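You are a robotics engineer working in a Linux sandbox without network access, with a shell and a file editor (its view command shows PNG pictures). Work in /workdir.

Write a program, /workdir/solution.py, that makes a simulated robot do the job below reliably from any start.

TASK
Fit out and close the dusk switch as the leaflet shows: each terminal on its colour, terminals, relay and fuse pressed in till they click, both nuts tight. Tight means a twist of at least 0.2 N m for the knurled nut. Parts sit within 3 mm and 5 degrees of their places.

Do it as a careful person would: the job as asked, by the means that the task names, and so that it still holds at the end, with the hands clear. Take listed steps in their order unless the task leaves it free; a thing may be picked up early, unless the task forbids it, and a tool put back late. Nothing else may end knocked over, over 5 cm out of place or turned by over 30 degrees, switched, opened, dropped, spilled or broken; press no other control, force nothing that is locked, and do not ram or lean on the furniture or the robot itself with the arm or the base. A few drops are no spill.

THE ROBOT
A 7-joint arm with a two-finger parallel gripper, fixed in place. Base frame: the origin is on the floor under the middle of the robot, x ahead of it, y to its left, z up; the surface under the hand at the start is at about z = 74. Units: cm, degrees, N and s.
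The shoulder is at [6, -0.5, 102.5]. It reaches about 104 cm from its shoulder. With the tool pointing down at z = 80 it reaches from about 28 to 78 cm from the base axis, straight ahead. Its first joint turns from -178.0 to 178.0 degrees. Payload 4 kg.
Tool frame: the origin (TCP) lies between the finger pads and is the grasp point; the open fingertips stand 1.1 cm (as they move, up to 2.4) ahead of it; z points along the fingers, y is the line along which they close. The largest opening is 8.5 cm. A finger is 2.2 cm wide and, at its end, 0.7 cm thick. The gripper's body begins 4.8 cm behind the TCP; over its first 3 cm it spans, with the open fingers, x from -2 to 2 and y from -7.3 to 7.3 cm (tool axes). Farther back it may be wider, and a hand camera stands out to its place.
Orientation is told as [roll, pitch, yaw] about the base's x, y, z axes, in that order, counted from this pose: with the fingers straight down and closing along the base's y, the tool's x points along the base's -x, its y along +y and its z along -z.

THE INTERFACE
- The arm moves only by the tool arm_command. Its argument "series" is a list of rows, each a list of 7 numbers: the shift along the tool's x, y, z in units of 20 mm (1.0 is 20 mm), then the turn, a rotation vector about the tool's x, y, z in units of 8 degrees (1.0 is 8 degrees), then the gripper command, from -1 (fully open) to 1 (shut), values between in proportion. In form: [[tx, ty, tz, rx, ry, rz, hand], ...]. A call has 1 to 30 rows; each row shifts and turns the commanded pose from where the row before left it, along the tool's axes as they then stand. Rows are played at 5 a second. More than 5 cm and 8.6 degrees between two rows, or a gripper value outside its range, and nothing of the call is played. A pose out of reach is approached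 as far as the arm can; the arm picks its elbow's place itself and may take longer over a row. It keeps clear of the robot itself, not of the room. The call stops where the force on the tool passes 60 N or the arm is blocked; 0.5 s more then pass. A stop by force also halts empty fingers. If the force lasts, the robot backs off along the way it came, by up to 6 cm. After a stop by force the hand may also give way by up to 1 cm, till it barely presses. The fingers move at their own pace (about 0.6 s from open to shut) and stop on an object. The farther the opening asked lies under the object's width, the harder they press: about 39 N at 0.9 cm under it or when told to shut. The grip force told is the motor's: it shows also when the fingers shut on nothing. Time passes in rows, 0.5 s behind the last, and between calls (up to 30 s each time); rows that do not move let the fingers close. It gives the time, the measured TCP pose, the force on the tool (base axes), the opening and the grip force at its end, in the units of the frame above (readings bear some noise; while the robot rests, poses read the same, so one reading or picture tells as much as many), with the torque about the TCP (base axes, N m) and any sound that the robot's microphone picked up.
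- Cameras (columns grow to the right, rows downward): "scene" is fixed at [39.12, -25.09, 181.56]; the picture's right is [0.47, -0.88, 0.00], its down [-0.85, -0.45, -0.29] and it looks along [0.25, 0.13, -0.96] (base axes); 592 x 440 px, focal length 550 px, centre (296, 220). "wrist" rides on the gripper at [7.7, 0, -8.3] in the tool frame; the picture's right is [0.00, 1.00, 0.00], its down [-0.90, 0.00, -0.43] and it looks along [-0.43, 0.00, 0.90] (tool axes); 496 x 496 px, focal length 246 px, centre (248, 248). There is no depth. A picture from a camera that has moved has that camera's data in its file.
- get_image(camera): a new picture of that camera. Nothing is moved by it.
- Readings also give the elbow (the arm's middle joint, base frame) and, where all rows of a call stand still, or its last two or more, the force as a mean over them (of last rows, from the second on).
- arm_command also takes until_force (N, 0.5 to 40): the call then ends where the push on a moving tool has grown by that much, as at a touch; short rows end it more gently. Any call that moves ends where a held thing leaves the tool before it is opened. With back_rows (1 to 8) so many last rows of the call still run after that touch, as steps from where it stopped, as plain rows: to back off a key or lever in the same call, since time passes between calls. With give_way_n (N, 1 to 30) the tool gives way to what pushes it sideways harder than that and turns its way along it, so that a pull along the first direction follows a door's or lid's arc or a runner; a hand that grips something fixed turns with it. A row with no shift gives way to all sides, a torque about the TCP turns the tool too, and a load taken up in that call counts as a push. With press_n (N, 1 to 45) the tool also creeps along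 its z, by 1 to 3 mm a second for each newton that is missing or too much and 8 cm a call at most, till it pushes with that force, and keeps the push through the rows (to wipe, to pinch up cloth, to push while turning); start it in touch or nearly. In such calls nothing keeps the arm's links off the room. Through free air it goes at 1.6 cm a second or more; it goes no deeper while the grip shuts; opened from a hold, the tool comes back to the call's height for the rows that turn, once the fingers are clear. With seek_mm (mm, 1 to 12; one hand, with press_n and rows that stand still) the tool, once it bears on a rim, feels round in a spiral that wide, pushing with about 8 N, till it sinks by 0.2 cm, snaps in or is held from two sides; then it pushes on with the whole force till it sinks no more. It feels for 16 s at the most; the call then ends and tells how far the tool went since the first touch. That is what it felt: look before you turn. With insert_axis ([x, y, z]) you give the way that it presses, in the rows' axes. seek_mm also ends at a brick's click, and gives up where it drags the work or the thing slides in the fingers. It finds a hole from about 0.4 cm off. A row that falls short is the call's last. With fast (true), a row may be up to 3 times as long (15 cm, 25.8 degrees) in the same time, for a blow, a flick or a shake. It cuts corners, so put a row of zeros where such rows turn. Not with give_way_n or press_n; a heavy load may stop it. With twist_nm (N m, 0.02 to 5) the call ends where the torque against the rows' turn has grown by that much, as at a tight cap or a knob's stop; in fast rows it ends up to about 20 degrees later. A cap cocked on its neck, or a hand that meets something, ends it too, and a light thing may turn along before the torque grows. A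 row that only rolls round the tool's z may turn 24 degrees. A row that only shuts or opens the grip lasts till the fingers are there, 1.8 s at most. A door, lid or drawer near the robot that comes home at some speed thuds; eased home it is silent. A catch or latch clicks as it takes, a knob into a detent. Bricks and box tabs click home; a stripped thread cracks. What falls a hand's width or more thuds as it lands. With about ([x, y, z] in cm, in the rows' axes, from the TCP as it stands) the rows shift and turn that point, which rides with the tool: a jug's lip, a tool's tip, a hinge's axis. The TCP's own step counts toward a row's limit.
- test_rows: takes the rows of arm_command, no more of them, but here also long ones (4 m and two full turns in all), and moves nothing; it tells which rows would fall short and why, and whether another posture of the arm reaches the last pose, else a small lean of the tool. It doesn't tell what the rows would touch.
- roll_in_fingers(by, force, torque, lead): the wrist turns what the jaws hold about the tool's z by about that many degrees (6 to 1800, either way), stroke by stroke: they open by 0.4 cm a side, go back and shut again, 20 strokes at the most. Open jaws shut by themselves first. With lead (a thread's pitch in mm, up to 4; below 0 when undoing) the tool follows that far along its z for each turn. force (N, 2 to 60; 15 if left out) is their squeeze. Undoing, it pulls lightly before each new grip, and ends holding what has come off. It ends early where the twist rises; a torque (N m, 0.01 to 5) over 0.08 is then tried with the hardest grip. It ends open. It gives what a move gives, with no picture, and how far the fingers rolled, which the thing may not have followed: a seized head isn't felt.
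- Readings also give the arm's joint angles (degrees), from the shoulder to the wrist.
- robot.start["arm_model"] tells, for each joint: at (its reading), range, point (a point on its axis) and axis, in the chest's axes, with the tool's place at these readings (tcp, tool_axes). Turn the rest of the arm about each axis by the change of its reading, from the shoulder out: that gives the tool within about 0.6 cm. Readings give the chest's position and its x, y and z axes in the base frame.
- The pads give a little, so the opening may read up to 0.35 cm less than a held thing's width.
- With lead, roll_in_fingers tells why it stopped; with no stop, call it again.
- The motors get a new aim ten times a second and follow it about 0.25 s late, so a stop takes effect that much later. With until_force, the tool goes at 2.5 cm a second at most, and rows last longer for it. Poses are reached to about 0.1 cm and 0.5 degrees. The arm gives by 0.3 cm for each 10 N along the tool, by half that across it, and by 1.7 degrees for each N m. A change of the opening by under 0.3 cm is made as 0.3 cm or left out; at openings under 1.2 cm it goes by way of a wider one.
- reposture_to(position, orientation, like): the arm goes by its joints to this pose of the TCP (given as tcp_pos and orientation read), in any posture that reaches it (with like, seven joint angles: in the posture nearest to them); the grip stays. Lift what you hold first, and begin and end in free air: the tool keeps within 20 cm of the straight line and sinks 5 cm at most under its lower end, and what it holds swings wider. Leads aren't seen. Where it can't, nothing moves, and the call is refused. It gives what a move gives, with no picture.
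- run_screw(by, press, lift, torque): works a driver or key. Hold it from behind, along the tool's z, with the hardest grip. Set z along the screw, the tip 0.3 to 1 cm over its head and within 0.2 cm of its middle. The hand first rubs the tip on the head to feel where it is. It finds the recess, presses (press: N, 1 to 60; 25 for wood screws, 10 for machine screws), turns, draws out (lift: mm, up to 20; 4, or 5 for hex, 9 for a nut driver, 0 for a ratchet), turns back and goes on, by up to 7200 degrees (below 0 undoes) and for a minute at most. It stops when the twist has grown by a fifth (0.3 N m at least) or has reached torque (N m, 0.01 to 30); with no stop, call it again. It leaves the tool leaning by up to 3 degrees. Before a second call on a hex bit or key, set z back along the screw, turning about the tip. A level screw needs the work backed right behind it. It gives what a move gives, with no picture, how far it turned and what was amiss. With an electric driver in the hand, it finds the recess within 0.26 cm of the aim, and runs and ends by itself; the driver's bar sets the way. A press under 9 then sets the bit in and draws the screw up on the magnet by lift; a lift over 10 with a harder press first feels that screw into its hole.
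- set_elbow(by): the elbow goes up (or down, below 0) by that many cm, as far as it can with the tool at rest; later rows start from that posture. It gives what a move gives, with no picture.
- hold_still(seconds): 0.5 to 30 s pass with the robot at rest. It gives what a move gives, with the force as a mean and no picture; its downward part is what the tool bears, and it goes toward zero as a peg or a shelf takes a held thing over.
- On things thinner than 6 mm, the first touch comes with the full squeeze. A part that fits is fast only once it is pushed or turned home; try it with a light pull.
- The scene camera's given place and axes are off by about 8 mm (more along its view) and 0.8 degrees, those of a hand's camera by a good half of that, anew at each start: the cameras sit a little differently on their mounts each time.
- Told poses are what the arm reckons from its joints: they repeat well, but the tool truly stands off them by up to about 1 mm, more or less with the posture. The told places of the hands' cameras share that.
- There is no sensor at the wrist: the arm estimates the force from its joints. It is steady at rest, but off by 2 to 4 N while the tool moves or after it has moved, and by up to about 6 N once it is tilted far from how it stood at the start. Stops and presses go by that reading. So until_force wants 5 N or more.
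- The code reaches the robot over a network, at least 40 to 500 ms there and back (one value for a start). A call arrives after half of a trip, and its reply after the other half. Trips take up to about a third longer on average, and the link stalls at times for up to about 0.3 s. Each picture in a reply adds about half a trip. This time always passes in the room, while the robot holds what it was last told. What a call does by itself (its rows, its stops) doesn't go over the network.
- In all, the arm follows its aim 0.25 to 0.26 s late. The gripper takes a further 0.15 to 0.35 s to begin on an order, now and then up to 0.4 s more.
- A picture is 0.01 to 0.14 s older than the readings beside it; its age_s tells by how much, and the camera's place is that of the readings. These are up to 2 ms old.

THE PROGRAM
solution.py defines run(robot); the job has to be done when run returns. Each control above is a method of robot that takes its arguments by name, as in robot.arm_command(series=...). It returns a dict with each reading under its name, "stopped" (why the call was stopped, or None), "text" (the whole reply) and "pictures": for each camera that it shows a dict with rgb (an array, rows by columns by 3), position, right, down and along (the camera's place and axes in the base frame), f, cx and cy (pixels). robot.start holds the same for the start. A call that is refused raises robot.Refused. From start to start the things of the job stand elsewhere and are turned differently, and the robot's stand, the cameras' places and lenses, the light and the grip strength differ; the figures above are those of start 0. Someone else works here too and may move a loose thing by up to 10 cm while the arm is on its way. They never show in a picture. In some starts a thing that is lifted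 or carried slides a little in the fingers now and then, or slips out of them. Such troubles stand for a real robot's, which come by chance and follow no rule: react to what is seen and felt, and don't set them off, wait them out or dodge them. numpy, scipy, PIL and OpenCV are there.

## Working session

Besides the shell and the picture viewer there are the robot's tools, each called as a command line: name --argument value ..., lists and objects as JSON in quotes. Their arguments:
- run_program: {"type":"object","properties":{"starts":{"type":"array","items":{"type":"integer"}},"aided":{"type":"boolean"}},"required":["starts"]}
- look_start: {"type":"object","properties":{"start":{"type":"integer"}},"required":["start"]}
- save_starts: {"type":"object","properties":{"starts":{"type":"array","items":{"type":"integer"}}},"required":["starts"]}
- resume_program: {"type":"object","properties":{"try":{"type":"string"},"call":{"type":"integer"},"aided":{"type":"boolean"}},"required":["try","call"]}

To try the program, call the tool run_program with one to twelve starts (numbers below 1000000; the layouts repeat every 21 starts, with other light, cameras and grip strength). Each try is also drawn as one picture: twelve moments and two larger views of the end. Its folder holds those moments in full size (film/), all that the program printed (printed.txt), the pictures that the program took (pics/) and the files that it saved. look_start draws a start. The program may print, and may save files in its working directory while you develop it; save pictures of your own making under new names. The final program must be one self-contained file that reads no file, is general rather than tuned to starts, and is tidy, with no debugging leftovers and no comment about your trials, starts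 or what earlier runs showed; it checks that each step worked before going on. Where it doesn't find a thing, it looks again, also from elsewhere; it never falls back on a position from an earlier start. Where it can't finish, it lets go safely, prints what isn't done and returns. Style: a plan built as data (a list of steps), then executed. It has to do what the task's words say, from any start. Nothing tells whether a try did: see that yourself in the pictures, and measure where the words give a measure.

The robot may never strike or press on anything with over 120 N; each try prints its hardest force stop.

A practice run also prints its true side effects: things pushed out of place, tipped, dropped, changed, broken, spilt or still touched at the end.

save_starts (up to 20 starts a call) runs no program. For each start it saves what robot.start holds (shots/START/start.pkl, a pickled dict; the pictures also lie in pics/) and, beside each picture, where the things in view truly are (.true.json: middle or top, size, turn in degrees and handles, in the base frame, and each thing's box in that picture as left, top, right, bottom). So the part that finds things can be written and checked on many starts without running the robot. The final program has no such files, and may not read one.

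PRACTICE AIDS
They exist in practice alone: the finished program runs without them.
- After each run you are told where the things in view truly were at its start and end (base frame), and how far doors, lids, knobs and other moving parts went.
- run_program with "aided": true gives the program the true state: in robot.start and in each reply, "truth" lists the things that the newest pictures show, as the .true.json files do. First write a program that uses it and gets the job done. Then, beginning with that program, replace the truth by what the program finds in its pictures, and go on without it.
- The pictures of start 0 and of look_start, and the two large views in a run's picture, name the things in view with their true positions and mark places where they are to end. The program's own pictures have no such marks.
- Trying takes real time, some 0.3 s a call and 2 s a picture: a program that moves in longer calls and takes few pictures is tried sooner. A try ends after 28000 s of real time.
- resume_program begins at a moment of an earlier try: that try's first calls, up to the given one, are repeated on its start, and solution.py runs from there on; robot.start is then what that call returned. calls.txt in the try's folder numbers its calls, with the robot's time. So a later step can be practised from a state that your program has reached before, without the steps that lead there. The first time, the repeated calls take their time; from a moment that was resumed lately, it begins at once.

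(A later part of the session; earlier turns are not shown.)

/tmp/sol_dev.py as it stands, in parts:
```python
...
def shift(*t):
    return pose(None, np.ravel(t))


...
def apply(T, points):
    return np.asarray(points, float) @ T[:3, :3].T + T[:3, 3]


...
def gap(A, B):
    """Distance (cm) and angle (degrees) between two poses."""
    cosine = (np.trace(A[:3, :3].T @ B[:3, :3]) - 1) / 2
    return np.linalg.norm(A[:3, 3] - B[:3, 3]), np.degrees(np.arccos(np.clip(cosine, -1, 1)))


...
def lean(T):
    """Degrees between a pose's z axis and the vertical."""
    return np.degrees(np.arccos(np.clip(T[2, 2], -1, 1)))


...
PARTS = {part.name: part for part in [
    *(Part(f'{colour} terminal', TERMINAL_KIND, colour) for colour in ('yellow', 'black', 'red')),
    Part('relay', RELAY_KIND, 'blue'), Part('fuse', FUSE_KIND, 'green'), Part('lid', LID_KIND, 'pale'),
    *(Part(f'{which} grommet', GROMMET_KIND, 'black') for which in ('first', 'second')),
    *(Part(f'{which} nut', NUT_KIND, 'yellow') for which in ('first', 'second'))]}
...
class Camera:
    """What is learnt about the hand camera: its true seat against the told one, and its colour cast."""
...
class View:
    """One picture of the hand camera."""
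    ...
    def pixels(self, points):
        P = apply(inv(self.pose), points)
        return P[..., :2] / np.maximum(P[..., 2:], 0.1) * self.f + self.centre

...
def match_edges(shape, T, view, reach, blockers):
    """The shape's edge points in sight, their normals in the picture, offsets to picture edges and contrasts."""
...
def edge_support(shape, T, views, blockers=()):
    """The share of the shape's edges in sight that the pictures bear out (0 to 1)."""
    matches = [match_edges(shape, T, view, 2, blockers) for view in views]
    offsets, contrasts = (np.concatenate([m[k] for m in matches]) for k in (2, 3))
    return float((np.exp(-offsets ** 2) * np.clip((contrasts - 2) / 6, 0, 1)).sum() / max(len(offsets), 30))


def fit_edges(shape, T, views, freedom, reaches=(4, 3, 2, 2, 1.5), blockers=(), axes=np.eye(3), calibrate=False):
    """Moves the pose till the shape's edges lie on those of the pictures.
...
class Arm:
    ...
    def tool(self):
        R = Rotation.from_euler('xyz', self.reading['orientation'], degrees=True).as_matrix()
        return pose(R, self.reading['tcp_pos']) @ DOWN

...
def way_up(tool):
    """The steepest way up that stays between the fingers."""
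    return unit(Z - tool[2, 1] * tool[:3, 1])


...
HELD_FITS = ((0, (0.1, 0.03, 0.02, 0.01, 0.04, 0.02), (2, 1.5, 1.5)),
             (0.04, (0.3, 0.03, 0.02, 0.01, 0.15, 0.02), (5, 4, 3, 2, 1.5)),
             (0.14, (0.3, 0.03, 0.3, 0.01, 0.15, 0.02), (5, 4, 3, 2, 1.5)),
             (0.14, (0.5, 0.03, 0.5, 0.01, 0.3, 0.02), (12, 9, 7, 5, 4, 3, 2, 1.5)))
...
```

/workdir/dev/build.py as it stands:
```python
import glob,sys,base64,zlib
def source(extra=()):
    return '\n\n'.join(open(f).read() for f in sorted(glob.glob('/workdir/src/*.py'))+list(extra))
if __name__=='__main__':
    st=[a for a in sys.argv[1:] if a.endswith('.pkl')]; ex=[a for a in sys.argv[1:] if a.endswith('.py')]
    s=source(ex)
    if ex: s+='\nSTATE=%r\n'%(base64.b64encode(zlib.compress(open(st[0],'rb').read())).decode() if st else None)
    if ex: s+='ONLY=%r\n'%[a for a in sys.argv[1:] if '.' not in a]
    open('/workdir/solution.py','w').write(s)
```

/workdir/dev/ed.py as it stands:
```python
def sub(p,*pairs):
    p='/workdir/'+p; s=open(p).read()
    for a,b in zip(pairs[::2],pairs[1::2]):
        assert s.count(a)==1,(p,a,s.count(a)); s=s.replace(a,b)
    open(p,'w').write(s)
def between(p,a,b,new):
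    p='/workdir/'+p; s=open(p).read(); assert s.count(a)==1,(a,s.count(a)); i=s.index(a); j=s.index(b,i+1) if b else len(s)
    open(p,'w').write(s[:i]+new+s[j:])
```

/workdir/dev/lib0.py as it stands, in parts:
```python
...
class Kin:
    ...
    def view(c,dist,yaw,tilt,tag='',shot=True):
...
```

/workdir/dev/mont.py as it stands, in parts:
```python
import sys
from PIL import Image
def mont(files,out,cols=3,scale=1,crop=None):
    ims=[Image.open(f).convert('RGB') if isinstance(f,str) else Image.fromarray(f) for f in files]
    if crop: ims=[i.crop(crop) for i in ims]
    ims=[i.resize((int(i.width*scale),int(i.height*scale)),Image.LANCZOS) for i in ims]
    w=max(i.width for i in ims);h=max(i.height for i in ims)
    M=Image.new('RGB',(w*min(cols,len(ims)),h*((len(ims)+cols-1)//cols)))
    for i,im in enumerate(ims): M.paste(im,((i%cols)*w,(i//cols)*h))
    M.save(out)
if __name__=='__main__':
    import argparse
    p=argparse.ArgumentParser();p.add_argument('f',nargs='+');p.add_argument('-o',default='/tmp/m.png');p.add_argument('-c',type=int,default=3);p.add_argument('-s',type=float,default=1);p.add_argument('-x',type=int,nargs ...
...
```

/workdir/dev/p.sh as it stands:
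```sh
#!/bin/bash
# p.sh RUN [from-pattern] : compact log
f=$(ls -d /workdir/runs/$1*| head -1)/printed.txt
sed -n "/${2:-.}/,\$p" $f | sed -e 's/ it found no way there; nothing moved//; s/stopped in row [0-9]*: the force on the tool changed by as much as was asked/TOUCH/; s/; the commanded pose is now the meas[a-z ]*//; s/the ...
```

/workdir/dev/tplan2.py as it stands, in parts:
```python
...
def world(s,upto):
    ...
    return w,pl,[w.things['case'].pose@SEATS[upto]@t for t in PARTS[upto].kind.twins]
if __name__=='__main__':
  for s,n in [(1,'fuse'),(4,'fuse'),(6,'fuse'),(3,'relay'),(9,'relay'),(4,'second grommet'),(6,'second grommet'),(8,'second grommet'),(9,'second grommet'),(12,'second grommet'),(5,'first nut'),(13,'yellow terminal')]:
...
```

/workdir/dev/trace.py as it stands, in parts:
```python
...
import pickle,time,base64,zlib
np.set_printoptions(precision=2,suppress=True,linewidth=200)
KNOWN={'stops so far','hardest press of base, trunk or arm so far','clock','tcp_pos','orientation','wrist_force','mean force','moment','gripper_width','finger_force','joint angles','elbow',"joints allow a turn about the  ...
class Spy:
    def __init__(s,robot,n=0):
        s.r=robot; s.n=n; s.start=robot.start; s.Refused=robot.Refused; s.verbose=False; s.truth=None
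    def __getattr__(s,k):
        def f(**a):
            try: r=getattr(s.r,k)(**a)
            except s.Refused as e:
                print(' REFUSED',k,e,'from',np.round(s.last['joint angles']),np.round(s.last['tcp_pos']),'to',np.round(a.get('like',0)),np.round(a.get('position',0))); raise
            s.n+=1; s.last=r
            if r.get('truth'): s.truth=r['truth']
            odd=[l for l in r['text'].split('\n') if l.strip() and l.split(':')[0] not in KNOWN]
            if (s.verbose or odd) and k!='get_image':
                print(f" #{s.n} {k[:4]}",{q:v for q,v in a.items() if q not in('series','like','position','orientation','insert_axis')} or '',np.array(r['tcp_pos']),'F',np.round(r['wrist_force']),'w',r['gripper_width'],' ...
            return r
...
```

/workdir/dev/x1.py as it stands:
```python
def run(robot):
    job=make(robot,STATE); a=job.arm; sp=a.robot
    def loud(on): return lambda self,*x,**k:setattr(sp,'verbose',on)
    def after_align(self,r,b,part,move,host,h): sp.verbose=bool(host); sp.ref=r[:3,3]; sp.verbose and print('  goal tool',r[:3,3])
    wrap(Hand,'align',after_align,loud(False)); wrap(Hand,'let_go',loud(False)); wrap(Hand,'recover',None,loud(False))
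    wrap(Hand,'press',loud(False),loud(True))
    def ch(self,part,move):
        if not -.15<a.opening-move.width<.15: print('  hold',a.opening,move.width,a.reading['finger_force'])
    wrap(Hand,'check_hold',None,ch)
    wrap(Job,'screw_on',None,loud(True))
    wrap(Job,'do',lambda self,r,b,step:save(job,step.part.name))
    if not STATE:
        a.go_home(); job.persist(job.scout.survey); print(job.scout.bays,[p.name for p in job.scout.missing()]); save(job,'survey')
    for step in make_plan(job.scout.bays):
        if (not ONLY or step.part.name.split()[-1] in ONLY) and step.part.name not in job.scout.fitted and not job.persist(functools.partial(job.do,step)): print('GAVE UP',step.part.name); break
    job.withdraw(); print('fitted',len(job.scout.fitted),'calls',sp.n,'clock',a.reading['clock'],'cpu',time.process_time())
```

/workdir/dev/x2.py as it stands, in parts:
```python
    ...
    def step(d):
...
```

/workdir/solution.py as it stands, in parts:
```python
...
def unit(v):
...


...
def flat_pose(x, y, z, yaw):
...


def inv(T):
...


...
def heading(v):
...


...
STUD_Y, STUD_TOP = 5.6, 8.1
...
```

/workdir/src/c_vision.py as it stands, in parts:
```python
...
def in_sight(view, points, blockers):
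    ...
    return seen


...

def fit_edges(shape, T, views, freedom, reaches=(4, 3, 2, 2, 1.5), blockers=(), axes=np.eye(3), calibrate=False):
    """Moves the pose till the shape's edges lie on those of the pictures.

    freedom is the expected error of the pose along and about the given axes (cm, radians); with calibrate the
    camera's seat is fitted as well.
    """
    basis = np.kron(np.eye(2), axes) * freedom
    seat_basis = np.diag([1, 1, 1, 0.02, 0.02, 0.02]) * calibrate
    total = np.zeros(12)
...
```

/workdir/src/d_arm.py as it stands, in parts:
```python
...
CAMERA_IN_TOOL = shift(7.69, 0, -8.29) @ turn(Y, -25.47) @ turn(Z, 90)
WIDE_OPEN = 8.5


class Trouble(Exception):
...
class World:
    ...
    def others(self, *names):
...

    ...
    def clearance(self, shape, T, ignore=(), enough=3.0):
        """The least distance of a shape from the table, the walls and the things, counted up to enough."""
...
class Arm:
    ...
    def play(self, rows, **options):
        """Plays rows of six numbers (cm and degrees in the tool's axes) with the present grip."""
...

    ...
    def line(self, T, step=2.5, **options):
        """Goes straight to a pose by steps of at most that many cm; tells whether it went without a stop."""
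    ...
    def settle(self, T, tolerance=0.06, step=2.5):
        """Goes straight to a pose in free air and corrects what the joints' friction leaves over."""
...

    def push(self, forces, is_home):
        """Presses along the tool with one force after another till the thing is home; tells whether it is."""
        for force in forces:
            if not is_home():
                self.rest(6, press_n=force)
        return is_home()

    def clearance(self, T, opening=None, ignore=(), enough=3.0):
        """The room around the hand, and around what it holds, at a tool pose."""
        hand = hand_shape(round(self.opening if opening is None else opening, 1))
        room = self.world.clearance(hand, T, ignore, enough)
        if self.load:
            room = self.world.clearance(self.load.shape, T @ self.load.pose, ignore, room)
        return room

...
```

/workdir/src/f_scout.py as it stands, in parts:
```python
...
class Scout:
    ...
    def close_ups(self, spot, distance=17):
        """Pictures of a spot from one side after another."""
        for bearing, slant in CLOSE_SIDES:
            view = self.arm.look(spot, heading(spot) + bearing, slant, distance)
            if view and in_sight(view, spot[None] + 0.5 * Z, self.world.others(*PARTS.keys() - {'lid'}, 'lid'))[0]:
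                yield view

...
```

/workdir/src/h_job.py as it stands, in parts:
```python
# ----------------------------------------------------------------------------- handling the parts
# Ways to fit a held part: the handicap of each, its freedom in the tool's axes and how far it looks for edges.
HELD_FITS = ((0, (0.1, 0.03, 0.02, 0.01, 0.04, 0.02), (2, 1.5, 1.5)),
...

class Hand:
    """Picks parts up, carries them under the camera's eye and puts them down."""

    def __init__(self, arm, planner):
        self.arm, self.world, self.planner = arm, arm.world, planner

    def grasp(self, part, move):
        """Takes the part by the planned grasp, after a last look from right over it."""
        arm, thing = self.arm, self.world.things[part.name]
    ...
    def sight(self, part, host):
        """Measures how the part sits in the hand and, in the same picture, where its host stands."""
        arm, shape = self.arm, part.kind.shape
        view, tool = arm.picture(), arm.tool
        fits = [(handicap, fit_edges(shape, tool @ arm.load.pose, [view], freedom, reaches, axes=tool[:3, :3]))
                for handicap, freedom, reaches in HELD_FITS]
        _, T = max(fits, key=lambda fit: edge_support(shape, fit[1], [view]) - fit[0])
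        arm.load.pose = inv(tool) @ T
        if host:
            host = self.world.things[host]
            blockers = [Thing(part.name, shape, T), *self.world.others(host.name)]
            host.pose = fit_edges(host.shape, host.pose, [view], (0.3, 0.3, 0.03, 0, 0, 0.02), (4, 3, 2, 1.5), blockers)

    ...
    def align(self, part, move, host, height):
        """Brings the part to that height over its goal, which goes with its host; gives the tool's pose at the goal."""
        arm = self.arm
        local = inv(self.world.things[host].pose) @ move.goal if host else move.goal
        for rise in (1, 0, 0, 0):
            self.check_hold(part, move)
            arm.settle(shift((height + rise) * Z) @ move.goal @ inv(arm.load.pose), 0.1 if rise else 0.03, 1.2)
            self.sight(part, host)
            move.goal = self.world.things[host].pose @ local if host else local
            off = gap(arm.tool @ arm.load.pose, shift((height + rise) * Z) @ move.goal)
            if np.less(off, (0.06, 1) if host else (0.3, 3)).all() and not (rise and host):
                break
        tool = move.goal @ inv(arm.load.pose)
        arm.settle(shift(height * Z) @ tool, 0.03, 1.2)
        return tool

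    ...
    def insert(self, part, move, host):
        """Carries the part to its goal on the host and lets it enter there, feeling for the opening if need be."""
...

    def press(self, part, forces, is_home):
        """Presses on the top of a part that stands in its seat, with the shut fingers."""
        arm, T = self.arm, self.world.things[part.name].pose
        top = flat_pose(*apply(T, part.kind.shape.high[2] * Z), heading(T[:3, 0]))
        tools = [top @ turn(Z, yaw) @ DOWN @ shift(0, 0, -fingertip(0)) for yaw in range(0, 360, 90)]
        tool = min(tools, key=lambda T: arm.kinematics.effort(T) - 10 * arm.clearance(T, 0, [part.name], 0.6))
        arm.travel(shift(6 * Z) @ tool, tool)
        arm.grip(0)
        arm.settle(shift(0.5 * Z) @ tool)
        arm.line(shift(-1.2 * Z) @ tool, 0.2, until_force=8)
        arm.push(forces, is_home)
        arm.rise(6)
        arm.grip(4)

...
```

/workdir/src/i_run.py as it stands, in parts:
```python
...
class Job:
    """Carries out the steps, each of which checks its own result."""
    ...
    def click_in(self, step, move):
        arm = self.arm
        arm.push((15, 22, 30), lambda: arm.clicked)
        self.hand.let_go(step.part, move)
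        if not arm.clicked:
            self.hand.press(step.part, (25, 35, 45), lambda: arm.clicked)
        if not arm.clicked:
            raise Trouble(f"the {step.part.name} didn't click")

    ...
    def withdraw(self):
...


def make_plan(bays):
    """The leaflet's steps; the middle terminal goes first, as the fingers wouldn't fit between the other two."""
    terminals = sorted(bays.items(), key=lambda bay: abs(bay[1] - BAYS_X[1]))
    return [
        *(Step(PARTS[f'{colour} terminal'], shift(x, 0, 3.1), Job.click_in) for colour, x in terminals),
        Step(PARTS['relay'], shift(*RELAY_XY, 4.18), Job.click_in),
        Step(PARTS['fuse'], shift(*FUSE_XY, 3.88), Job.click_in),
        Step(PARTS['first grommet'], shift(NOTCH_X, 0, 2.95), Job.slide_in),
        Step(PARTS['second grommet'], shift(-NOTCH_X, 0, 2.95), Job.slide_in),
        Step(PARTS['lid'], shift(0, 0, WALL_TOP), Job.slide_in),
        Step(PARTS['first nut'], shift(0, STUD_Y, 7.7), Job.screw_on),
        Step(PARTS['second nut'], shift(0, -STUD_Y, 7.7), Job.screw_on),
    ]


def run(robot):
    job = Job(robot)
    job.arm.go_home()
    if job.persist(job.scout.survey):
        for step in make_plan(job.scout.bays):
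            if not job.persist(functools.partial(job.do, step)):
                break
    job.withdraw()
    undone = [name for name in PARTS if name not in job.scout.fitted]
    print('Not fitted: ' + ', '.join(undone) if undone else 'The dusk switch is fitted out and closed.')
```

```bash
cd /workdir; W=200 dev/p.sh 019_start2 "#245" | head -8; W=200 dev/p.sh 019_start4 "#332" | head -7;  W=200 dev/p.sh 019_start2 "#498" | head -24; cd dev; python3 -c "
from mont import mont
import glob
F=[f for s,a,b in ((2,245,270),(4,332,355)) for f in sorted(glob.glob(f'../runs/019_start{s}/ov_*.png')) if a<int(f[-8:-4])<b]; print(F); mont(F,'/tmp/m.png',3,1)"
```

```text
#245 inspect redT m1.14/2 d[0.03 -0.03 0.02] lean90.0 true[-0.02 0.04 -0.03] tilt90
plan redT at[69.02 24.96 75.53] lean90 w3.0/4.2/4.2 tilt 0>0 goal[39. 27.87 74.6] lean90 1s
#256 sight redT d[0.21 -0. -0.23] ry-27.4 e0.92 true[0.13 0.23 -0.2] tilt90/90
#261 sight redT d[0.02 0. -0.] ry0.1 e0.89 true[0.08 0.11 -0.33] tilt90/90
 #266 arm_ {'until_force': 7} [39.45 29.16 76.81] F [3. 2. 1.] w 2.99 TOUCH
#274 inspect redT m1.13/2 d[0.15 0.38 -0.88] lean90.0 true[-0.07 0.03 0.04] tilt90
plan redT at[39.17 28.27 74.56] lean90 w2.6/3.8/3.8 tilt 25>65 goal[39. 27.87 75.5] lean0 1s
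#288 sight redT d[-0.01 0.01 0.] ry0.2 e0.89 true[-0.05 0.02 0.01] tilt90/90
#332 inspect redT m1.25/2 d[-0.01 0.02 0.03] lean90.0 true[0.06 0.02 -0.01] tilt90
plan redT at[48.54 8.48 74.61] lean90 w3.0/4.2/4.2 tilt 5>5 goal[39. 28.02 74.6] lean90 1s
#343 sight redT d[0.28 0. -0.23] ry-28.4 e1.00 true[0. 0.28 -0.24] tilt90/90
#347 sight redT d[0.02 0. 0.] ry-0.1 e0.99 true[0.04 0.08 -0.37] tilt90/90
 #352 arm_ {'until_force': 7} [39.23 28.73 77.06] F [-1. 1. 1.] w 2.99 TOUCH
#360 inspect redT m1.19/2 d[0.11 0.12 -0.92] lean90.0 true[0. 0.04 0.03] tilt90
plan redT at[39.1 28.16 74.57] lean90 w2.6/3.8/3.8 tilt 25>65 goal[39. 28.02 75.5] lean0 1s
#498 inspect yellowT m0.91/2 d[-0.2 -0.11 0.13] lean0.0 incase[-0.36 -0.04 3.28] yaw179.3 true[-0.01 -0.03 -0.02] tilt0
 #512 repo [66.64 -7.91 86.97] F [2. 1. 0.] w 3.81 
 #513 arm_ [66.64 -7.91 86.97] F [2. 1. 0.] w 0.0 
 #514 arm_ [66.55 -7.83 81.51] F [0. 1. 0.] w 0.0 
 #515 arm_ [66.52 -7.93 81.47] F [1. 1. -0.] w 0.0 
 #516 arm_ [66.61 -7.88 81.39] F [2. 0. -0.] w 0.0 
 #517 arm_ [66.66 -7.85 81.55] F [3. 1. -1.] w 0.0 
 #518 arm_ {'until_force': 8} [66.68 -7.83 81.13] F [1. 1. -1.] w 0.0 TOUCH
 #519 arm_ {'press_n': 25} [66.85 -7.77 81.08] F [-6. 3. 25.] w 0.0 
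 #520 arm_ {'press_n': 35} [66.84 -7.76 81.07] F [-11. 4. 36.] w 0.0 
 #521 arm_ {'press_n': 45} [66.84 -7.76 81.05] F [-15. 4. 46.] w 0.0 
 #522 arm_ [66.66 -7.82 83.84] F [1. 1. -0.] w 0.0 heard: snap
 #523 arm_ [66.66 -7.82 83.84] F [1. 1. 0.] w 4.0 
== yellowT #523 clock 919 cpu 30
#530 inspect relay m1.06/2 d[0.02 -0.01 -0.02] lean90.0 true[-0.05 -0.05 0.05] tilt90
plan relay at[74.3 19.97 75.95] lean90 w2.6/3.8/3.8 tilt 0>0 goal[39. 27.87 75.08] lean90 1s
#544 sight relay d[-0.04 0.01 0.] ry0.7 e0.72 true[0.05 0.02 0.07] tilt90/89
#548 sight relay d[-0.2 0. 0.26] ry-2.6 e0.79 true[0.18 -0.15 0.28] tilt90/92
#561 inspect relay m1.10/2 d[0.24 -0.16 0.07] lean90.0 true[-0.04 -0.01 0.] tilt90
plan relay at[39.24 27.7 75.1] lean90 w2.6/3.8/3.8 tilt 65>25 goal[39. 27.87 76.38] lean0 0s
#573 sight relay d[-0.03 0.02 0.] ry0.3 e0.71 true[0.01 -0.02 -0.] tilt90/90
#578 sight relay d[-0.01 -0. 0.] ry-1.1 e0.80 true[-0.01 0.06 -0.04] tilt0/1
#592 inspect relay m1.09/2 d[-0. 0.07 -0.07] lean0.0 true[-0.09 0.01 0.05] tilt0
plan relay at[38.99 27.89 76.35] lean0 w2.2/3.4/3.4 tilt 0>0 goal[68.39 -4.85 78.11] lean0 FINAL 0s
['../runs/019_start2/ov_0256.png', '../runs/019_start2/ov_0261.png', '../runs/019_start4/ov_0343.png', '../runs/019_start4/ov_0347.png']
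```

View /tmp/m.png

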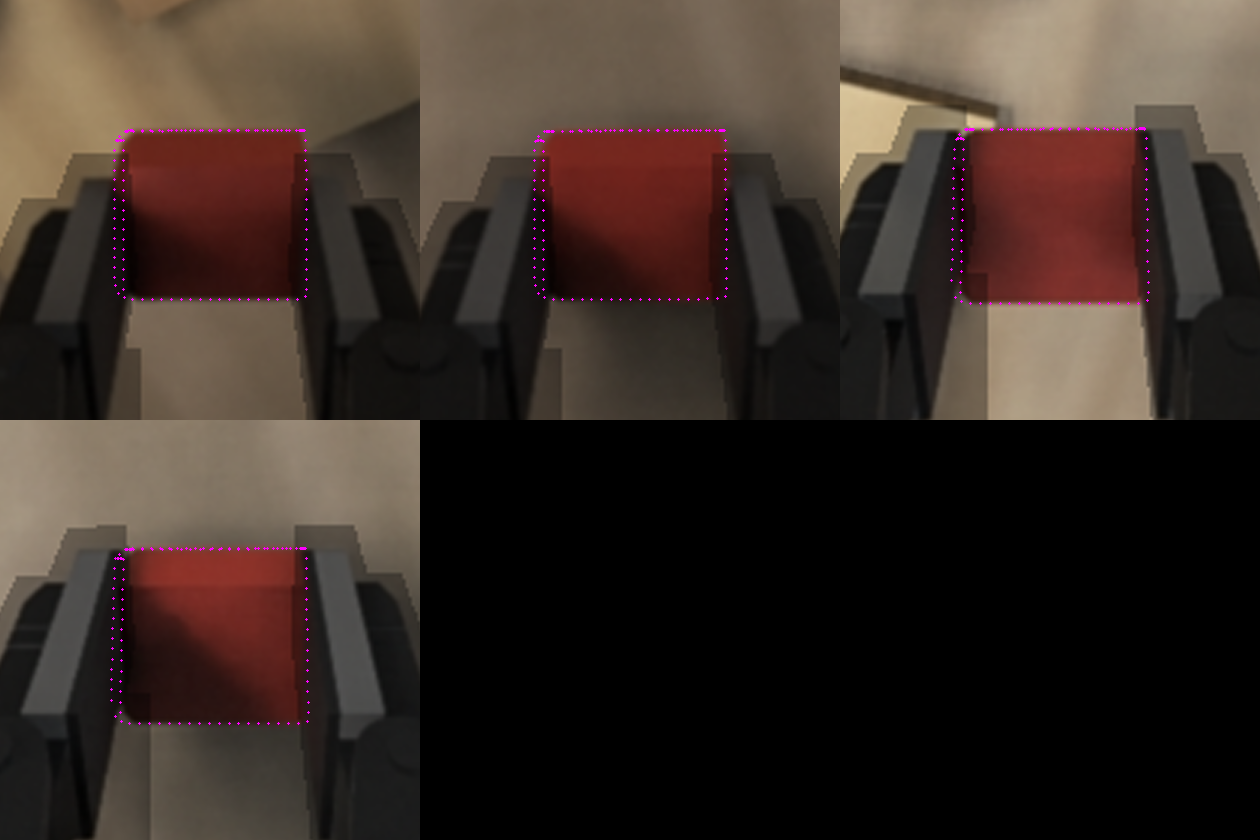

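```bash
cd /workdir/dev; cat > tsight.py <<'EOF'
from env import *
def load(f):
    d=pickle.load(open(f,'rb')); cam=Camera(); cam.seat,cam.grey=d['seat'],d['grey']
    t=d['told']; p=dict(right=t[:3,0],down=t[:3,1],along=t[:3,2],position=t[:3,3],f=d['f'],cx=d['centre'][0]+.5,cy=d['centre'][1]+.5,rgb=d['rgb'])
    v=View(p,cam,d['tool'],d['opening']); v.rgb=d['rgb'].astype('f4')+.5; d['view']=v; return d
def true_of(d,T):
    part=PARTS[d['part']]; p=apply(T,part.kind.shape.middle)
    c=[x for x in d['truth'] or [] if d['part'].split()[-1] in x['name']]
    return min(c,key=lambda x:np.linalg.norm(p-x['centre']),default=None),p
FILES=sorted(glob.glob('../runs/01[4-9]*/sight_*.pkl')+glob.glob('../runs/02*/sight_*.pkl'))
if __name__=='__main__':
  n=0
  for f in FILES:
    d=load(f); v=d['view']; sh=PARTS[d['part']].kind.shape; tool=d['tool']; T0=tool@d['before']
    x,p=true_of(d,T0)
    if not x: continue
    n+=1
    r0=(np.array(x['centre'])-p)@tool[:3,:3]; r1=(np.array(x['centre'])-true_of(d,tool@d['after'])[1])@tool[:3,:3]
    ang=gap(d['before'],d['after'])[1]
    if max(np.hypot(r0[0],r0[2]),np.hypot(r1[0],r1[2]))>.22 or ang>3:
        fits=[fit_edges(sh,T0,[v],fr,re,axes=tool[:3,:3]) for _,fr,re in HELD_FITS]
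        print(f[8:].replace('/sight',''),d['part'][-8:],'prior',r0,'post',r1,'turn %.0f'%ang,'tilt',x['tilt'],'%.0f>%.0f'%(lean(T0),lean(tool@d['after'])),'g',-tool[2,:3].round(1),[round(edge_support(sh,T,[v]),2) for T in fits])
  print(n)
EOF
python3 tsight.py
```

```text
014_start0_0188.pkl terminal prior [0.1  0.06 0.08] post [-0.09  0.06  0.08] turn 5 tilt 1 0>5 g [ 0. -0.  1.] [0.71, 0.52, 0.62, 0.68]
014_start0_0194.pkl terminal prior [-0.01  0.01  0.06] post [0.18 0.03 0.06] turn 5 tilt 6 0>5 g [0.1 0.  1. ] [0.47, 0.7, 0.7, 0.51]
015_start0_0341.pkl terminal prior [-0.01  0.03  0.3 ] post [-0.19  0.03  0.3 ] turn 1 tilt 90 90>90 g [-0. -0.  1.] [0.12, 0.83, 0.87, 0.88]
016_start0_0396.pkl terminal prior [ 0.09 -0.07  0.37] post [ 0.19 -0.08  0.37] turn 0 tilt 1 0>1 g [-0.  0.  1.] [0.4, 0.41, 0.43, 0.52]
016_start0_0402.pkl terminal prior [ 0.2  -0.05  0.41] post [ 0.14 -0.06  0.01] turn 1 tilt 0 0>1 g [-0.  0.  1.] [0.41, 0.55, 0.62, 0.79]
016_start0_0475.pkl relay prior [ 0.06 -0.05  0.28] post [ 0.17 -0.04 -0.07] turn 1 tilt 1 0>1 g [-0.  0.  1.] [0.48, 0.51, 0.66, 0.67]
016_start0_0481.pkl relay prior [ 0.19  0.03 -0.12] post [ 0.17  0.03 -0.13] turn 1 tilt 0 0>1 g [-0.  0.  1.] [0.7, 0.72, 0.74, 0.74]
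017_start0_0856.pkl lid prior [-2.47 23.39  0.31] post [-2.47 23.39  0.31] turn 0 tilt 0 0>0 g [-0.5  0.   0.9] [0.05, 0.05, 0.05, 0.06]
019_start1_0377.pkl terminal prior [ 0.05 -0.05  0.12] post [-0.16 -0.05  0.12] turn 4 tilt 90 90>90 g [ 0.3 -0.   0.9] [0.58, 0.91, 0.96, 0.96]
019_start2_0256.pkl terminal prior [-0.06  0.   -0.03] post [-0.27  0.01  0.2 ] turn 27 tilt 90 90>90 g [-0. -0.  1.] [0.71, 0.69, 0.73, 0.92]
019_start2_0261.pkl terminal prior [-0.25 -0.04  0.23] post [-0.27 -0.04  0.24] turn 0 tilt 90 90>90 g [-0.5  0.   0.9] [0.88, 0.88, 0.92, 0.92]
019_start2_0548.pkl relay prior [ 0.03  0.   -0.05] post [ 0.23 -0.   -0.28] turn 3 tilt 90 90>92 g [0. 0. 1.] [0.63, 0.64, 0.77, 0.79]
019_start2_0661.pkl fuse prior [ 0.12  0.01 -0.07] post [ 0.11 -0.   -0.11] turn 5 tilt 90 90>85 g [-0.1  0.   1. ] [0.77, 0.83, 0.83, 0.66]
019_start2_0701.pkl fuse prior [0.01 0.04 0.03] post [ 0.05  0.05 -0.  ] turn 4 tilt 90 90>86 g [ 0. -0.  1.] [0.78, 0.84, 0.84, 0.84]
019_start3_0191.pkl terminal prior [-0.19  0.02  0.12] post [-0.2   0.02  0.12] turn 1 tilt 90 90>89 g [0.4 0.  0.9] [0.87, 0.87, 0.92, 0.93]
019_start3_0272.pkl terminal prior [ 0.22 -0.09 -0.06] post [ 0.24 -0.09 -0.06] turn 0 tilt 89 90>90 g [ 0. -0.  1.] [0.75, 0.75, 0.79, 0.79]
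019_start3_0304.pkl terminal prior [-0.18 -0.03  0.09] post [-0.22 -0.04  0.09] turn 1 tilt 1 0>1 g [-0.9 -0.   0.4] [0.79, 0.78, 0.84, 0.84]
019_start3_0650.pkl  grommet prior [ 0.2  -0.01 -0.03] post [ 0.23  0.   -0.03] turn 0 tilt 90 90>90 g [-0.  0.  1.] [0.53, 0.53, 0.54, 0.54]
019_start3_0674.pkl  grommet prior [ 0.2  -0.06  0.09] post [ 0.15 -0.05  0.09] turn 1 tilt 90 90>91 g [-0.8  0.   0.6] [0.68, 0.66, 0.71, 0.73]
019_start3_0707.pkl  grommet prior [ 0.13  0.06 -0.1 ] post [ 0.2   0.05 -0.1 ] turn 0 tilt 0 0>0 g [-0. -0.  1.] [0.69, 0.69, 0.7, 0.7]
019_start3_0711.pkl  grommet prior [ 0.3   0.01 -0.1 ] post [ 0.27 -0.   -0.1 ] turn 0 tilt 0 0>0 g [-0.  0.  1.] [0.66, 0.69, 0.65, 0.7]
019_start3_0717.pkl  grommet prior [ 0.25  0.06 -0.08] post [ 0.24  0.08 -0.08] turn 0 tilt 0 0>0 g [-0. -0.  1.] [0.65, 0.65, 0.67, 0.68]
019_start3_0750.pkl  grommet prior [-0.22  0.08 -0.21] post [-0.06  0.06 -0.21] turn 0 tilt 0 0>0 g [-0. -0.  1.] [0.61, 0.7, 0.7, 0.71]
019_start3_0799.pkl lid prior [ 0.21  0.02 -0.14] post [ 0.2   0.04 -0.15] turn 0 tilt 0 0>0 g [-0.3  0.   1. ] [0.81, 0.82, 0.82, 0.82]
019_start3_0803.pkl lid prior [ 0.23 -0.04 -0.14] post [ 0.22 -0.08 -0.15] turn 0 tilt 0 0>0 g [-0.3 -0.   1. ] [0.84, 0.84, 0.85, 0.84]
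019_start3_0834.pkl lid prior [ 0.03 -0.19 -0.2 ] post [ 0.08 -0.16 -0.22] turn 0 tilt 1 0>0 g [ 0. -0.  1.] [0.72, 0.72, 0.74, 0.74]
019_start3_0839.pkl lid prior [ 0.09 -0.18 -0.25] post [ 0.07 -0.23 -0.25] turn 0 tilt 0 0>0 g [ 0. -0.  1.] [0.73, 0.73, 0.73, 0.73]
019_start3_0845.pkl lid prior [ 0.07 -0.2  -0.2 ] post [ 0.09 -0.19 -0.22] turn 0 tilt 1 0>0 g [ 0. -0.  1.] [0.7, 0.7, 0.73, 0.73]
019_start4_0343.pkl terminal prior [-0.01 -0.07 -0.01] post [-0.29 -0.07  0.22] turn 28 tilt 90 90>90 g [-0.1 -0.   1. ] [0.7, 0.7, 0.7, 1.0]
019_start4_0347.pkl terminal prior [-0.25 -0.01  0.27] post [-0.28 -0.01  0.27] turn 0 tilt 90 90>90 g [-0.5  0.   0.8] [0.99, 0.99, 0.99, 0.99]
194
```

```bash
cd /workdir/dev; cat > tsight2.py <<'EOF'
from tsight import *
def traced(shape,T,view):
    points,normals,offsets,contrasts=match_edges(shape,T,view,2,())
    mask=np.zeros(view.free.shape,np.float32)
    u,v=np.round(view.pixels(points)+offsets[:,None]*normals).astype(int).clip(0,495).T
    np.maximum.at(mask,(v,u),np.exp(-offsets**2)*np.clip((contrasts-2)/6,0,1))
    return cv2.dilate(mask,np.ones((5,5))).sum()
H=((0,0,(0.1,0.03,0.02,0.01,0.04,0.02),(2,1.5,1.5)),
   (0.04,0,(0.3,0.03,0.02,0.01,0.08,0.02),(5,4,3,2,1.5)),
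   (0.1,0.35,(0.2,0.03,0.15,0.01,0.04,0.02),(5,4,3,2,1.5)),
   (0.14,0.7,(0.2,0.03,0.15,0.01,0.04,0.02),(5,4,3,2,1.5)),
   (0.2,0,(0.5,0.03,0.5,0.01,0.3,0.02),(12,9,7,5,4,3,2,1.5)))
E=[]
for f in FILES:
    d=load(f); v=d['view']; sh=PARTS[d['part']].kind.shape; tool=d['tool']; T0=tool@d['before']
    x,p=true_of(d,T0)
    if not x or '0856' in f: continue
    fits=[fit_edges(sh,shift(-s*way_up(tool))@T0,[v],fr,re,axes=tool[:3,:3]) for _,s,fr,re in H]
    sc=np.array([traced(sh,T,v) for T in fits]); sc/=sc.max(); k=np.argmax(sc-[h[0] for h in H]); T=fits[k]
    r0=(np.array(x['centre'])-p)@tool[:3,:3]; r1=(np.array(x['centre'])-true_of(d,T)[1])@tool[:3,:3]; r2=(np.array(x['centre'])-true_of(d,tool@d['after'])[1])@tool[:3,:3]
    E.append([np.hypot(r[0],r[2]) for r in (r0,r1,r2)])
    if k or np.hypot(r0[0],r0[2])>.27 or gap(d['before'],d['after'])[1]>3:
        print(f[8:].replace('/sight',''),d['part'][-8:],'prior',r0,'new',r1,'old',r2,'turn %.0f'%gap(T,T0)[1],'tilt',x['tilt'],'%.0f>%.0f'%(lean(T0),lean(T)),k,sc)
print(np.mean(E,0))
EOF
python3 tsight2.py
```

```text
014_start0_0188.pkl terminal prior [0.1  0.06 0.08] new [0.11 0.05 0.08] old [-0.09  0.06  0.08] turn 1 tilt 1 0>1 0 [0.98 0.98 0.87 0.69 1.  ]
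014_start0_0194.pkl terminal prior [-0.01  0.01  0.06] new [0.17 0.03 0.06] old [0.18 0.03 0.06] turn 5 tilt 6 0>5 1 [0.76 1.   0.92 0.81 0.89]
014_start0_0297.pkl terminal prior [-0.05  0.06  0.12] new [ 0.17  0.07 -0.1 ] old [-0.06  0.06  0.12] turn 2 tilt 0 0>2 2 [0.89 0.93 1.   0.43 0.98]
015_start0_0341.pkl terminal prior [-0.01  0.03  0.3 ] new [-0.19  0.03  0.3 ] old [-0.19  0.03  0.3 ] turn 1 tilt 90 90>90 1 [0.17 0.96 0.99 0.87 1.  ]
016_start0_0396.pkl terminal prior [ 0.09 -0.07  0.37] new [ 0.14 -0.09  0.01] old [ 0.19 -0.08  0.37] turn 1 tilt 1 0>1 2 [0.76 0.8  1.   0.94 0.91]
016_start0_0402.pkl terminal prior [ 0.2  -0.05  0.41] new [ 0.14 -0.06  0.02] old [ 0.14 -0.06  0.01] turn 1 tilt 0 0>1 2 [0.65 0.69 1.   0.95 0.98]
016_start0_0475.pkl relay prior [ 0.06 -0.05  0.28] new [ 0.16 -0.04 -0.06] old [ 0.17 -0.04 -0.07] turn 1 tilt 1 0>1 2 [0.73 0.79 0.98 0.9  1.  ]
017_start0_0574.pkl fuse prior [ 0.   -0.08  0.06] new [ 0.27 -0.09 -0.24] old [ 0.05 -0.09  0.06] turn 1 tilt 4 2>3 2 [0.82 0.83 1.   0.34 1.  ]
019_start1_0377.pkl terminal prior [ 0.05 -0.05  0.12] new [-0.16 -0.05  0.12] old [-0.16 -0.05  0.12] turn 4 tilt 90 90>90 1 [0.61 0.93 0.89 0.31 1.  ]
019_start2_0256.pkl terminal prior [-0.06  0.   -0.03] new [-0.01  0.   -0.03] old [-0.27  0.01  0.2 ] turn 1 tilt 90 90>90 0 [0.96 0.91 1.   0.55 0.85]
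019_start2_0261.pkl terminal prior [-0.25 -0.04  0.23] new [-0.27 -0.04  0.24] old [-0.27 -0.04  0.24] turn 0 tilt 90 90>90 0 [0.96 0.96 0.62 0.53 1.  ]
019_start2_0548.pkl relay prior [ 0.03  0.   -0.05] new [ 0.19 -0.   -0.26] old [ 0.23 -0.   -0.28] turn 1 tilt 90 90>91 2 [0.82 0.84 0.98 0.36 1.  ]
019_start2_0573.pkl relay prior [-0.04  0.01 -0.02] new [ 0.18 -0.   -0.21] old [-0.01 -0.01 -0.02] turn 0 tilt 90 90>90 2 [0.88 0.87 1.   0.98 0.98]
019_start2_0625.pkl relay prior [ 0.04  0.03 -0.  ] new [ 0.2   0.04 -0.28] old [ 0.04  0.04 -0.  ] turn 2 tilt 1 0>2 2 [0.87 0.92 1.   0.48 0.95]
019_start2_0631.pkl relay prior [0.07 0.01 0.02] new [ 0.19  0.   -0.25] old [0.04 0.01 0.02] turn 3 tilt 1 0>3 2 [0.77 0.88 0.98 0.44 1.  ]
019_start2_0661.pkl fuse prior [ 0.12  0.01 -0.07] new [ 0.12 -0.   -0.08] old [ 0.11 -0.   -0.11] turn 1 tilt 90 90>90 0 [0.94 0.98 1.   0.42 0.71]
019_start2_0701.pkl fuse prior [0.01 0.04 0.03] new [ 0.05  0.05 -0.  ] old [ 0.05  0.05 -0.  ] turn 4 tilt 90 90>86 1 [0.88 0.98 0.99 0.56 1.  ]
019_start3_0335.pkl terminal prior [ 0.09 -0.2  -0.  ] new [ 0.01 -0.22 -0.01] old [ 0.08 -0.22 -0.01] turn 2 tilt 1 0>2 1 [0.91 0.99 0.98 0.42 1.  ]
019_start3_0353.pkl terminal prior [ 0.1  -0.15 -0.09] new [ 0.14 -0.15 -0.09] old [ 0.09 -0.15 -0.09] turn 2 tilt 1 0>1 1 [0.9  0.96 1.   0.57 0.82]
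019_start3_0488.pkl relay prior [-0.11  0.   -0.12] new [ 0.03 -0.   -0.3 ] old [-0.1   0.01 -0.12] turn 1 tilt 1 0>1 2 [0.9  0.9  1.   0.95 1.  ]
019_start3_0515.pkl relay prior [-0.06 -0.11 -0.07] new [ 0.16 -0.12 -0.31] old [ 0.03 -0.13 -0.07] turn 1 tilt 0 0>1 2 [0.81 0.8  0.99 0.38 1.  ]
019_start3_0520.pkl relay prior [ 0.07 -0.18 -0.03] new [ 0.21 -0.2  -0.26] old [ 0.09 -0.19 -0.03] turn 1 tilt 0 0>1 2 [0.88 0.87 1.   0.6  1.  ]
019_start3_0603.pkl fuse prior [ 0.   -0.16 -0.  ] new [ 0.21 -0.17 -0.29] old [ 0.01 -0.16 -0.01] turn 1 tilt 0 0>0 2 [0.88 0.88 1.   0.39 1.  ]
019_start3_0679.pkl  grommet prior [ 0.12 -0.01 -0.07] new [ 0.04 -0.   -0.07] old [ 0.09 -0.   -0.07] turn 1 tilt 1 0>1 1 [0.92 0.98 0.97 0.72 1.  ]
019_start3_0711.pkl  grommet prior [ 0.3   0.01 -0.1 ] new [ 0.27 -0.   -0.1 ] old [ 0.27 -0.   -0.1 ] turn 0 tilt 0 0>0 0 [1.   0.99 0.96 0.64 0.98]
019_start3_0750.pkl  grommet prior [-0.22  0.08 -0.21] new [-0.06  0.06 -0.21] old [-0.06  0.06 -0.21] turn 0 tilt 0 0>0 1 [0.81 1.   0.68 0.52 1.  ]
019_start3_0907.pkl irst nut prior [ 0.11  0.11 -0.13] new [ 0.25  0.1  -0.37] old [ 0.06  0.1  -0.13] turn 1 tilt 0 0>1 2 [0.87 0.87 0.98 0.4  1.  ]
019_start4_0343.pkl terminal prior [-0.01 -0.07 -0.01] new [ 0.01 -0.06 -0.01] old [-0.29 -0.07  0.22] turn 1 tilt 90 90>90 0 [1.   0.97 1.   0.59 0.95]
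019_start4_0347.pkl terminal prior [-0.25 -0.01  0.27] new [-0.28 -0.01  0.27] old [-0.28 -0.01  0.27] turn 0 tilt 90 90>90 0 [1.   1.   0.94 0.59 1.  ]
[0.11 0.12 0.11]
```

```bash
cd /workdir/dev; python3 - <<'EOF'
s=open('tsight2.py').read()
i=s.index('H=(('); j=s.index('E=[]')
s=s[:i]+'''H=((0,0,(0.08,0.03,0.02,0.01,0.04,0.02),(2,1.5,1.5)),
   (0.07,0.35,(0.015,0.03,0.15,0.01,0.03,0.02),(5,4,3,2,1.5)),
   (0.1,0.7,(0.015,0.03,0.15,0.01,0.03,0.02),(5,4,3,2,1.5)),
   (0.13,0,(0.3,0.03,0.02,0.01,0.08,0.02),(5,4,3,2,1.5)),
   (0.3,0,(0.5,0.03,0.5,0.01,0.3,0.02),(12,9,7,5,4,3,2,1.5)))
'''+s[j:]
s=s.replace("axes=tool[:3,:3]) for _,s,fr","axes=np.c_[np.cross(tool[:3,1],way_up(tool)),tool[:3,1],way_up(tool)] if s else tool[:3,:3]) for _,s,fr")
open('tsight2.py','w').write(s)
EOF
python3 tsight2.py
```

```text
014_start0_0188.pkl terminal prior [0.1  0.06 0.08] new [0.1  0.05 0.08] old [-0.09  0.06  0.08] turn 0 tilt 1 0>1 0 [0.98 0.71 0.59 0.98 1.  ]
014_start0_0194.pkl terminal prior [-0.01  0.01  0.06] new [0.17 0.03 0.06] old [0.18 0.03 0.06] turn 5 tilt 6 0>5 3 [0.74 0.88 0.72 1.   0.89]
015_start0_0341.pkl terminal prior [-0.01  0.03  0.3 ] new [-0.01  0.03  0.05] old [-0.19  0.03  0.3 ] turn 1 tilt 90 90>90 1 [0.17 0.98 0.95 0.96 1.  ]
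016_start0_0396.pkl terminal prior [ 0.09 -0.07  0.37] new [ 0.09 -0.09  0.07] old [ 0.19 -0.08  0.37] turn 1 tilt 1 0>1 1 [0.75 0.99 1.   0.78 0.89]
016_start0_0402.pkl terminal prior [ 0.2  -0.05  0.41] new [ 0.2  -0.06 -0.06] old [ 0.14 -0.06  0.01] turn 1 tilt 0 0>1 1 [0.64 0.99 1.   0.69 0.99]
016_start0_0475.pkl relay prior [ 0.06 -0.05  0.28] new [ 0.08 -0.05  0.05] old [ 0.17 -0.04 -0.07] turn 0 tilt 1 0>0 1 [0.7  1.   0.49 0.74 0.94]
017_start0_0680.pkl  grommet prior [0.13 0.1  0.03] new [ 0.14  0.09 -0.13] old [0.05 0.08 0.03] turn 0 tilt 0 0>0 1 [0.9  1.   0.7  0.93 1.  ]
019_start1_0377.pkl terminal prior [ 0.05 -0.05  0.12] new [-0.02 -0.06 -0.09] old [-0.16 -0.05  0.12] turn 2 tilt 90 90>90 1 [0.6  0.92 0.29 0.93 1.  ]
019_start2_0256.pkl terminal prior [-0.06  0.   -0.03] new [-0.01  0.   -0.03] old [-0.27  0.01  0.2 ] turn 1 tilt 90 90>90 0 [1.   0.89 0.58 0.96 0.89]
019_start2_0261.pkl terminal prior [-0.25 -0.04  0.23] new [-0.27 -0.04  0.24] old [-0.27 -0.04  0.24] turn 0 tilt 90 90>90 0 [0.96 0.64 0.53 0.96 1.  ]
019_start2_0631.pkl relay prior [0.07 0.01 0.02] new [ 0.07  0.01 -0.09] old [0.04 0.01 0.02] turn 0 tilt 1 0>0 1 [0.77 0.9  0.43 0.88 1.  ]
019_start2_0661.pkl fuse prior [ 0.12  0.01 -0.07] new [ 0.12 -0.   -0.08] old [ 0.11 -0.   -0.11] turn 1 tilt 90 90>90 0 [0.96 0.92 0.43 1.   0.72]
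019_start2_0701.pkl fuse prior [0.01 0.04 0.03] new [-0.    0.04  0.02] old [ 0.05  0.05 -0.  ] turn 1 tilt 90 90>89 0 [0.88 0.88 0.54 0.98 1.  ]
019_start3_0335.pkl terminal prior [ 0.09 -0.2  -0.  ] new [ 0.09 -0.22 -0.11] old [ 0.08 -0.22 -0.01] turn 2 tilt 1 0>2 1 [0.91 0.99 0.44 0.99 1.  ]
019_start3_0353.pkl terminal prior [ 0.1  -0.15 -0.09] new [ 0.1  -0.15 -0.16] old [ 0.09 -0.15 -0.09] turn 1 tilt 1 0>2 1 [0.91 1.   0.48 0.97 0.83]
019_start3_0711.pkl  grommet prior [ 0.3   0.01 -0.1 ] new [ 0.27 -0.   -0.1 ] old [ 0.27 -0.   -0.1 ] turn 0 tilt 0 0>0 0 [1.   0.98 0.63 0.99 0.99]
019_start3_0750.pkl  grommet prior [-0.22  0.08 -0.21] new [-0.06  0.06 -0.21] old [-0.06  0.06 -0.21] turn 0 tilt 0 0>0 3 [0.81 0.63 0.59 1.   1.  ]
019_start4_0343.pkl terminal prior [-0.01 -0.07 -0.01] new [ 0.01 -0.06 -0.01] old [-0.29 -0.07  0.22] turn 1 tilt 90 90>90 0 [1.   0.98 0.75 0.97 0.95]
019_start4_0347.pkl terminal prior [-0.25 -0.01  0.27] new [-0.28 -0.01  0.26] old [-0.28 -0.01  0.27] turn 0 tilt 90 90>90 0 [1.   0.91 0.61 0.99 0.99]
[0.11 0.11 0.11]
```

```bash
cd /workdir && cat > /tmp/e3.py <<'EOF'
import sys; sys.path.insert(0,'/workdir/dev')
from ed import *
sub('src/c_vision.py','''def fit_edges(''','''def edges_traced(shape, T, view):
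    """How much of the picture's edges the shape accounts for, each counted once (in pixels of a broad line)."""
    points, normals, offsets, contrasts = match_edges(shape, T, view, 2, ())
    traced = np.zeros(view.free.shape, np.float32)
    u, v = np.round(view.pixels(points) + offsets[:, None] * normals).astype(int).T
    np.maximum.at(traced, (v, u), np.exp(-offsets ** 2) * np.clip((contrasts - 2) / 6, 0, 1))
    return float(cv2.dilate(traced, np.ones((5, 5))).sum())


def fit_edges(''')
between('src/h_job.py','# Ways to fit a held','class Hand','''# What may have become of a held part: the handicap of each guess, how far the part has slid down between the pads,
# its freedom in the tool's axes (or about the way down, if it has slid) and how far its edges are looked for.
HELD_FITS = ((0, 0, (0.08, 0.03, 0.02, 0.01, 0.04, 0.02), (2, 1.5, 1.5)),
             (0.09, 0.35, (0.015, 0.03, 0.15, 0.01, 0.03, 0.02), (5, 4, 3, 2, 1.5)),
             (0.12, 0.7, (0.015, 0.03, 0.15, 0.01, 0.03, 0.02), (5, 4, 3, 2, 1.5)),
             (0.14, 0, (0.3, 0.03, 0.02, 0.01, 0.08, 0.02), (5, 4, 3, 2, 1.5)),
             (0.3, 0, (0.5, 0.03, 0.5, 0.01, 0.3, 0.02), (12, 9, 7, 5, 4, 3, 2, 1.5)))


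''')
between('src/h_job.py','        fits = [(handicap','        arm.load.pose = inv(tool) @ T','''        up = way_up(tool)
        upright = np.c_[np.cross(tool[:3, 1], up), tool[:3, 1], up]
        fits = [fit_edges(shape, shift(-slide * up) @ tool @ arm.load.pose, [view], freedom, reaches,
                          axes=upright if slide else tool[:3, :3]) for _, slide, freedom, reaches in HELD_FITS]
        traced = np.array([edges_traced(shape, T, view) for T in fits])
        T = fits[np.argmax(traced / max(traced.max(), 1) - [guess[0] for guess in HELD_FITS])]
''')
between('src/d_arm.py','    def push(self','    def clearance(self, T, opening','''    def push(self, forces, is_home):
        """Presses along the tool with one force after another till the thing is home; tells whether it is.

        The arm's give makes a push lean sideways, which would jam the thing, so each stage first eases that off.
        """
        for force in forces:
            if not is_home():
                rows = np.zeros((6, 6))
                rows[0, :2] = SIDEWAYS_GIVE * np.clip(self.reading['wrist_force'] @ self.tool[:3, :2], -8, 8)
                self.play(rows, press_n=force)
        return is_home()

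''')
sub('src/d_arm.py','WIDE_OPEN = 8.5\n','WIDE_OPEN = 8.5\nSIDEWAYS_GIVE = 0.015\n')
sub('src/f_scout.py',"in_sight(view, spot[None] + 0.5 * Z, self.world.others(*PARTS.keys() - {'lid'}, 'lid'))[0]","in_sight(view, spot[None] + 1.2 * unit(view.eye - spot), self.world.others(*PARTS))[0]")
sub('src/i_run.py','STUD_Y, 7.7), Job.screw_on),\n        Step','STUD_Y, 7.75), Job.screw_on),\n        Step','-STUD_Y, 7.7)','-STUD_Y, 7.75)',
'arm.push((15, 22, 30), lambda','arm.push((14, 20, 25, 30, 30), lambda',
'self.hand.press(step.part, (25, 35, 45), lambda','self.hand.press(step.part, move.goal, (16, 24, 32, 39, 45, 45, 45), lambda')
sub('src/h_job.py','def press(self, part, forces, is_home):','def press(self, part, seat, forces, is_home):',
"""        arm, T = self.arm, self.world.things[part.name].pose
        top = flat_pose(*apply(T, part.kind.shape.high[2] * Z), heading(T[:3, 0]))
""","""        arm = self.arm
        top = seat @ shift(0, 0, part.kind.shape.high[2] + 0.4)
""","""        arm.settle(shift(0.5 * Z) @ tool)
        arm.line(shift(-1.2 * Z) @ tool, 0.2, until_force=8)""","""        arm.settle(shift(Z) @ tool)
        arm.line(shift(-0.8 * Z) @ tool, 0.2, until_force=8)""")
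sub('dev/trace.py',"s.n+=1; s.last=r","s.n+=1\n            if 'tcp_pos' in r: s.last=r",
"np.set_printoptions(precision=2,suppress=True,linewidth=200)","""np.set_printoptions(precision=2,suppress=True,linewidth=200)
import builtins,traceback
LOG=open('log.txt','w',buffering=1); EVENTS=[]
def print(*a):
    builtins.print(*a,file=LOG)
    if str(a[0]).startswith(('Trouble','GAVE')): EVENTS.append(' '.join(map(str,a)).replace('Trouble: ','').replace('the ','').split(';')[0][:60])""")
s=open('/workdir/dev/x1.py').read().replace('def run(robot):','def run_(robot):').replace("job.withdraw(); print(","job.withdraw(); builtins.print(")
s+='''def run(robot):
    try: run_(robot)
    except Exception as e: print(traceback.format_exc()); builtins.print('CRASH',repr(e))
    builtins.print(' | '.join(EVENTS)[:600])
'''
open('/workdir/dev/x1.py','w').write(s)
sub('dev/p.sh','/printed.txt\n','/printed.txt\n[ -f ${f%/*}/log.txt ] && f=${f%/*}/log.txt\n')
EOF
python3 /tmp/e3.py; python3 dev/build.py dev/trace.py dev/x1.py; python3 -c "import ast;ast.parse(open('solution.py').read())"
```

```text
(no output)
```

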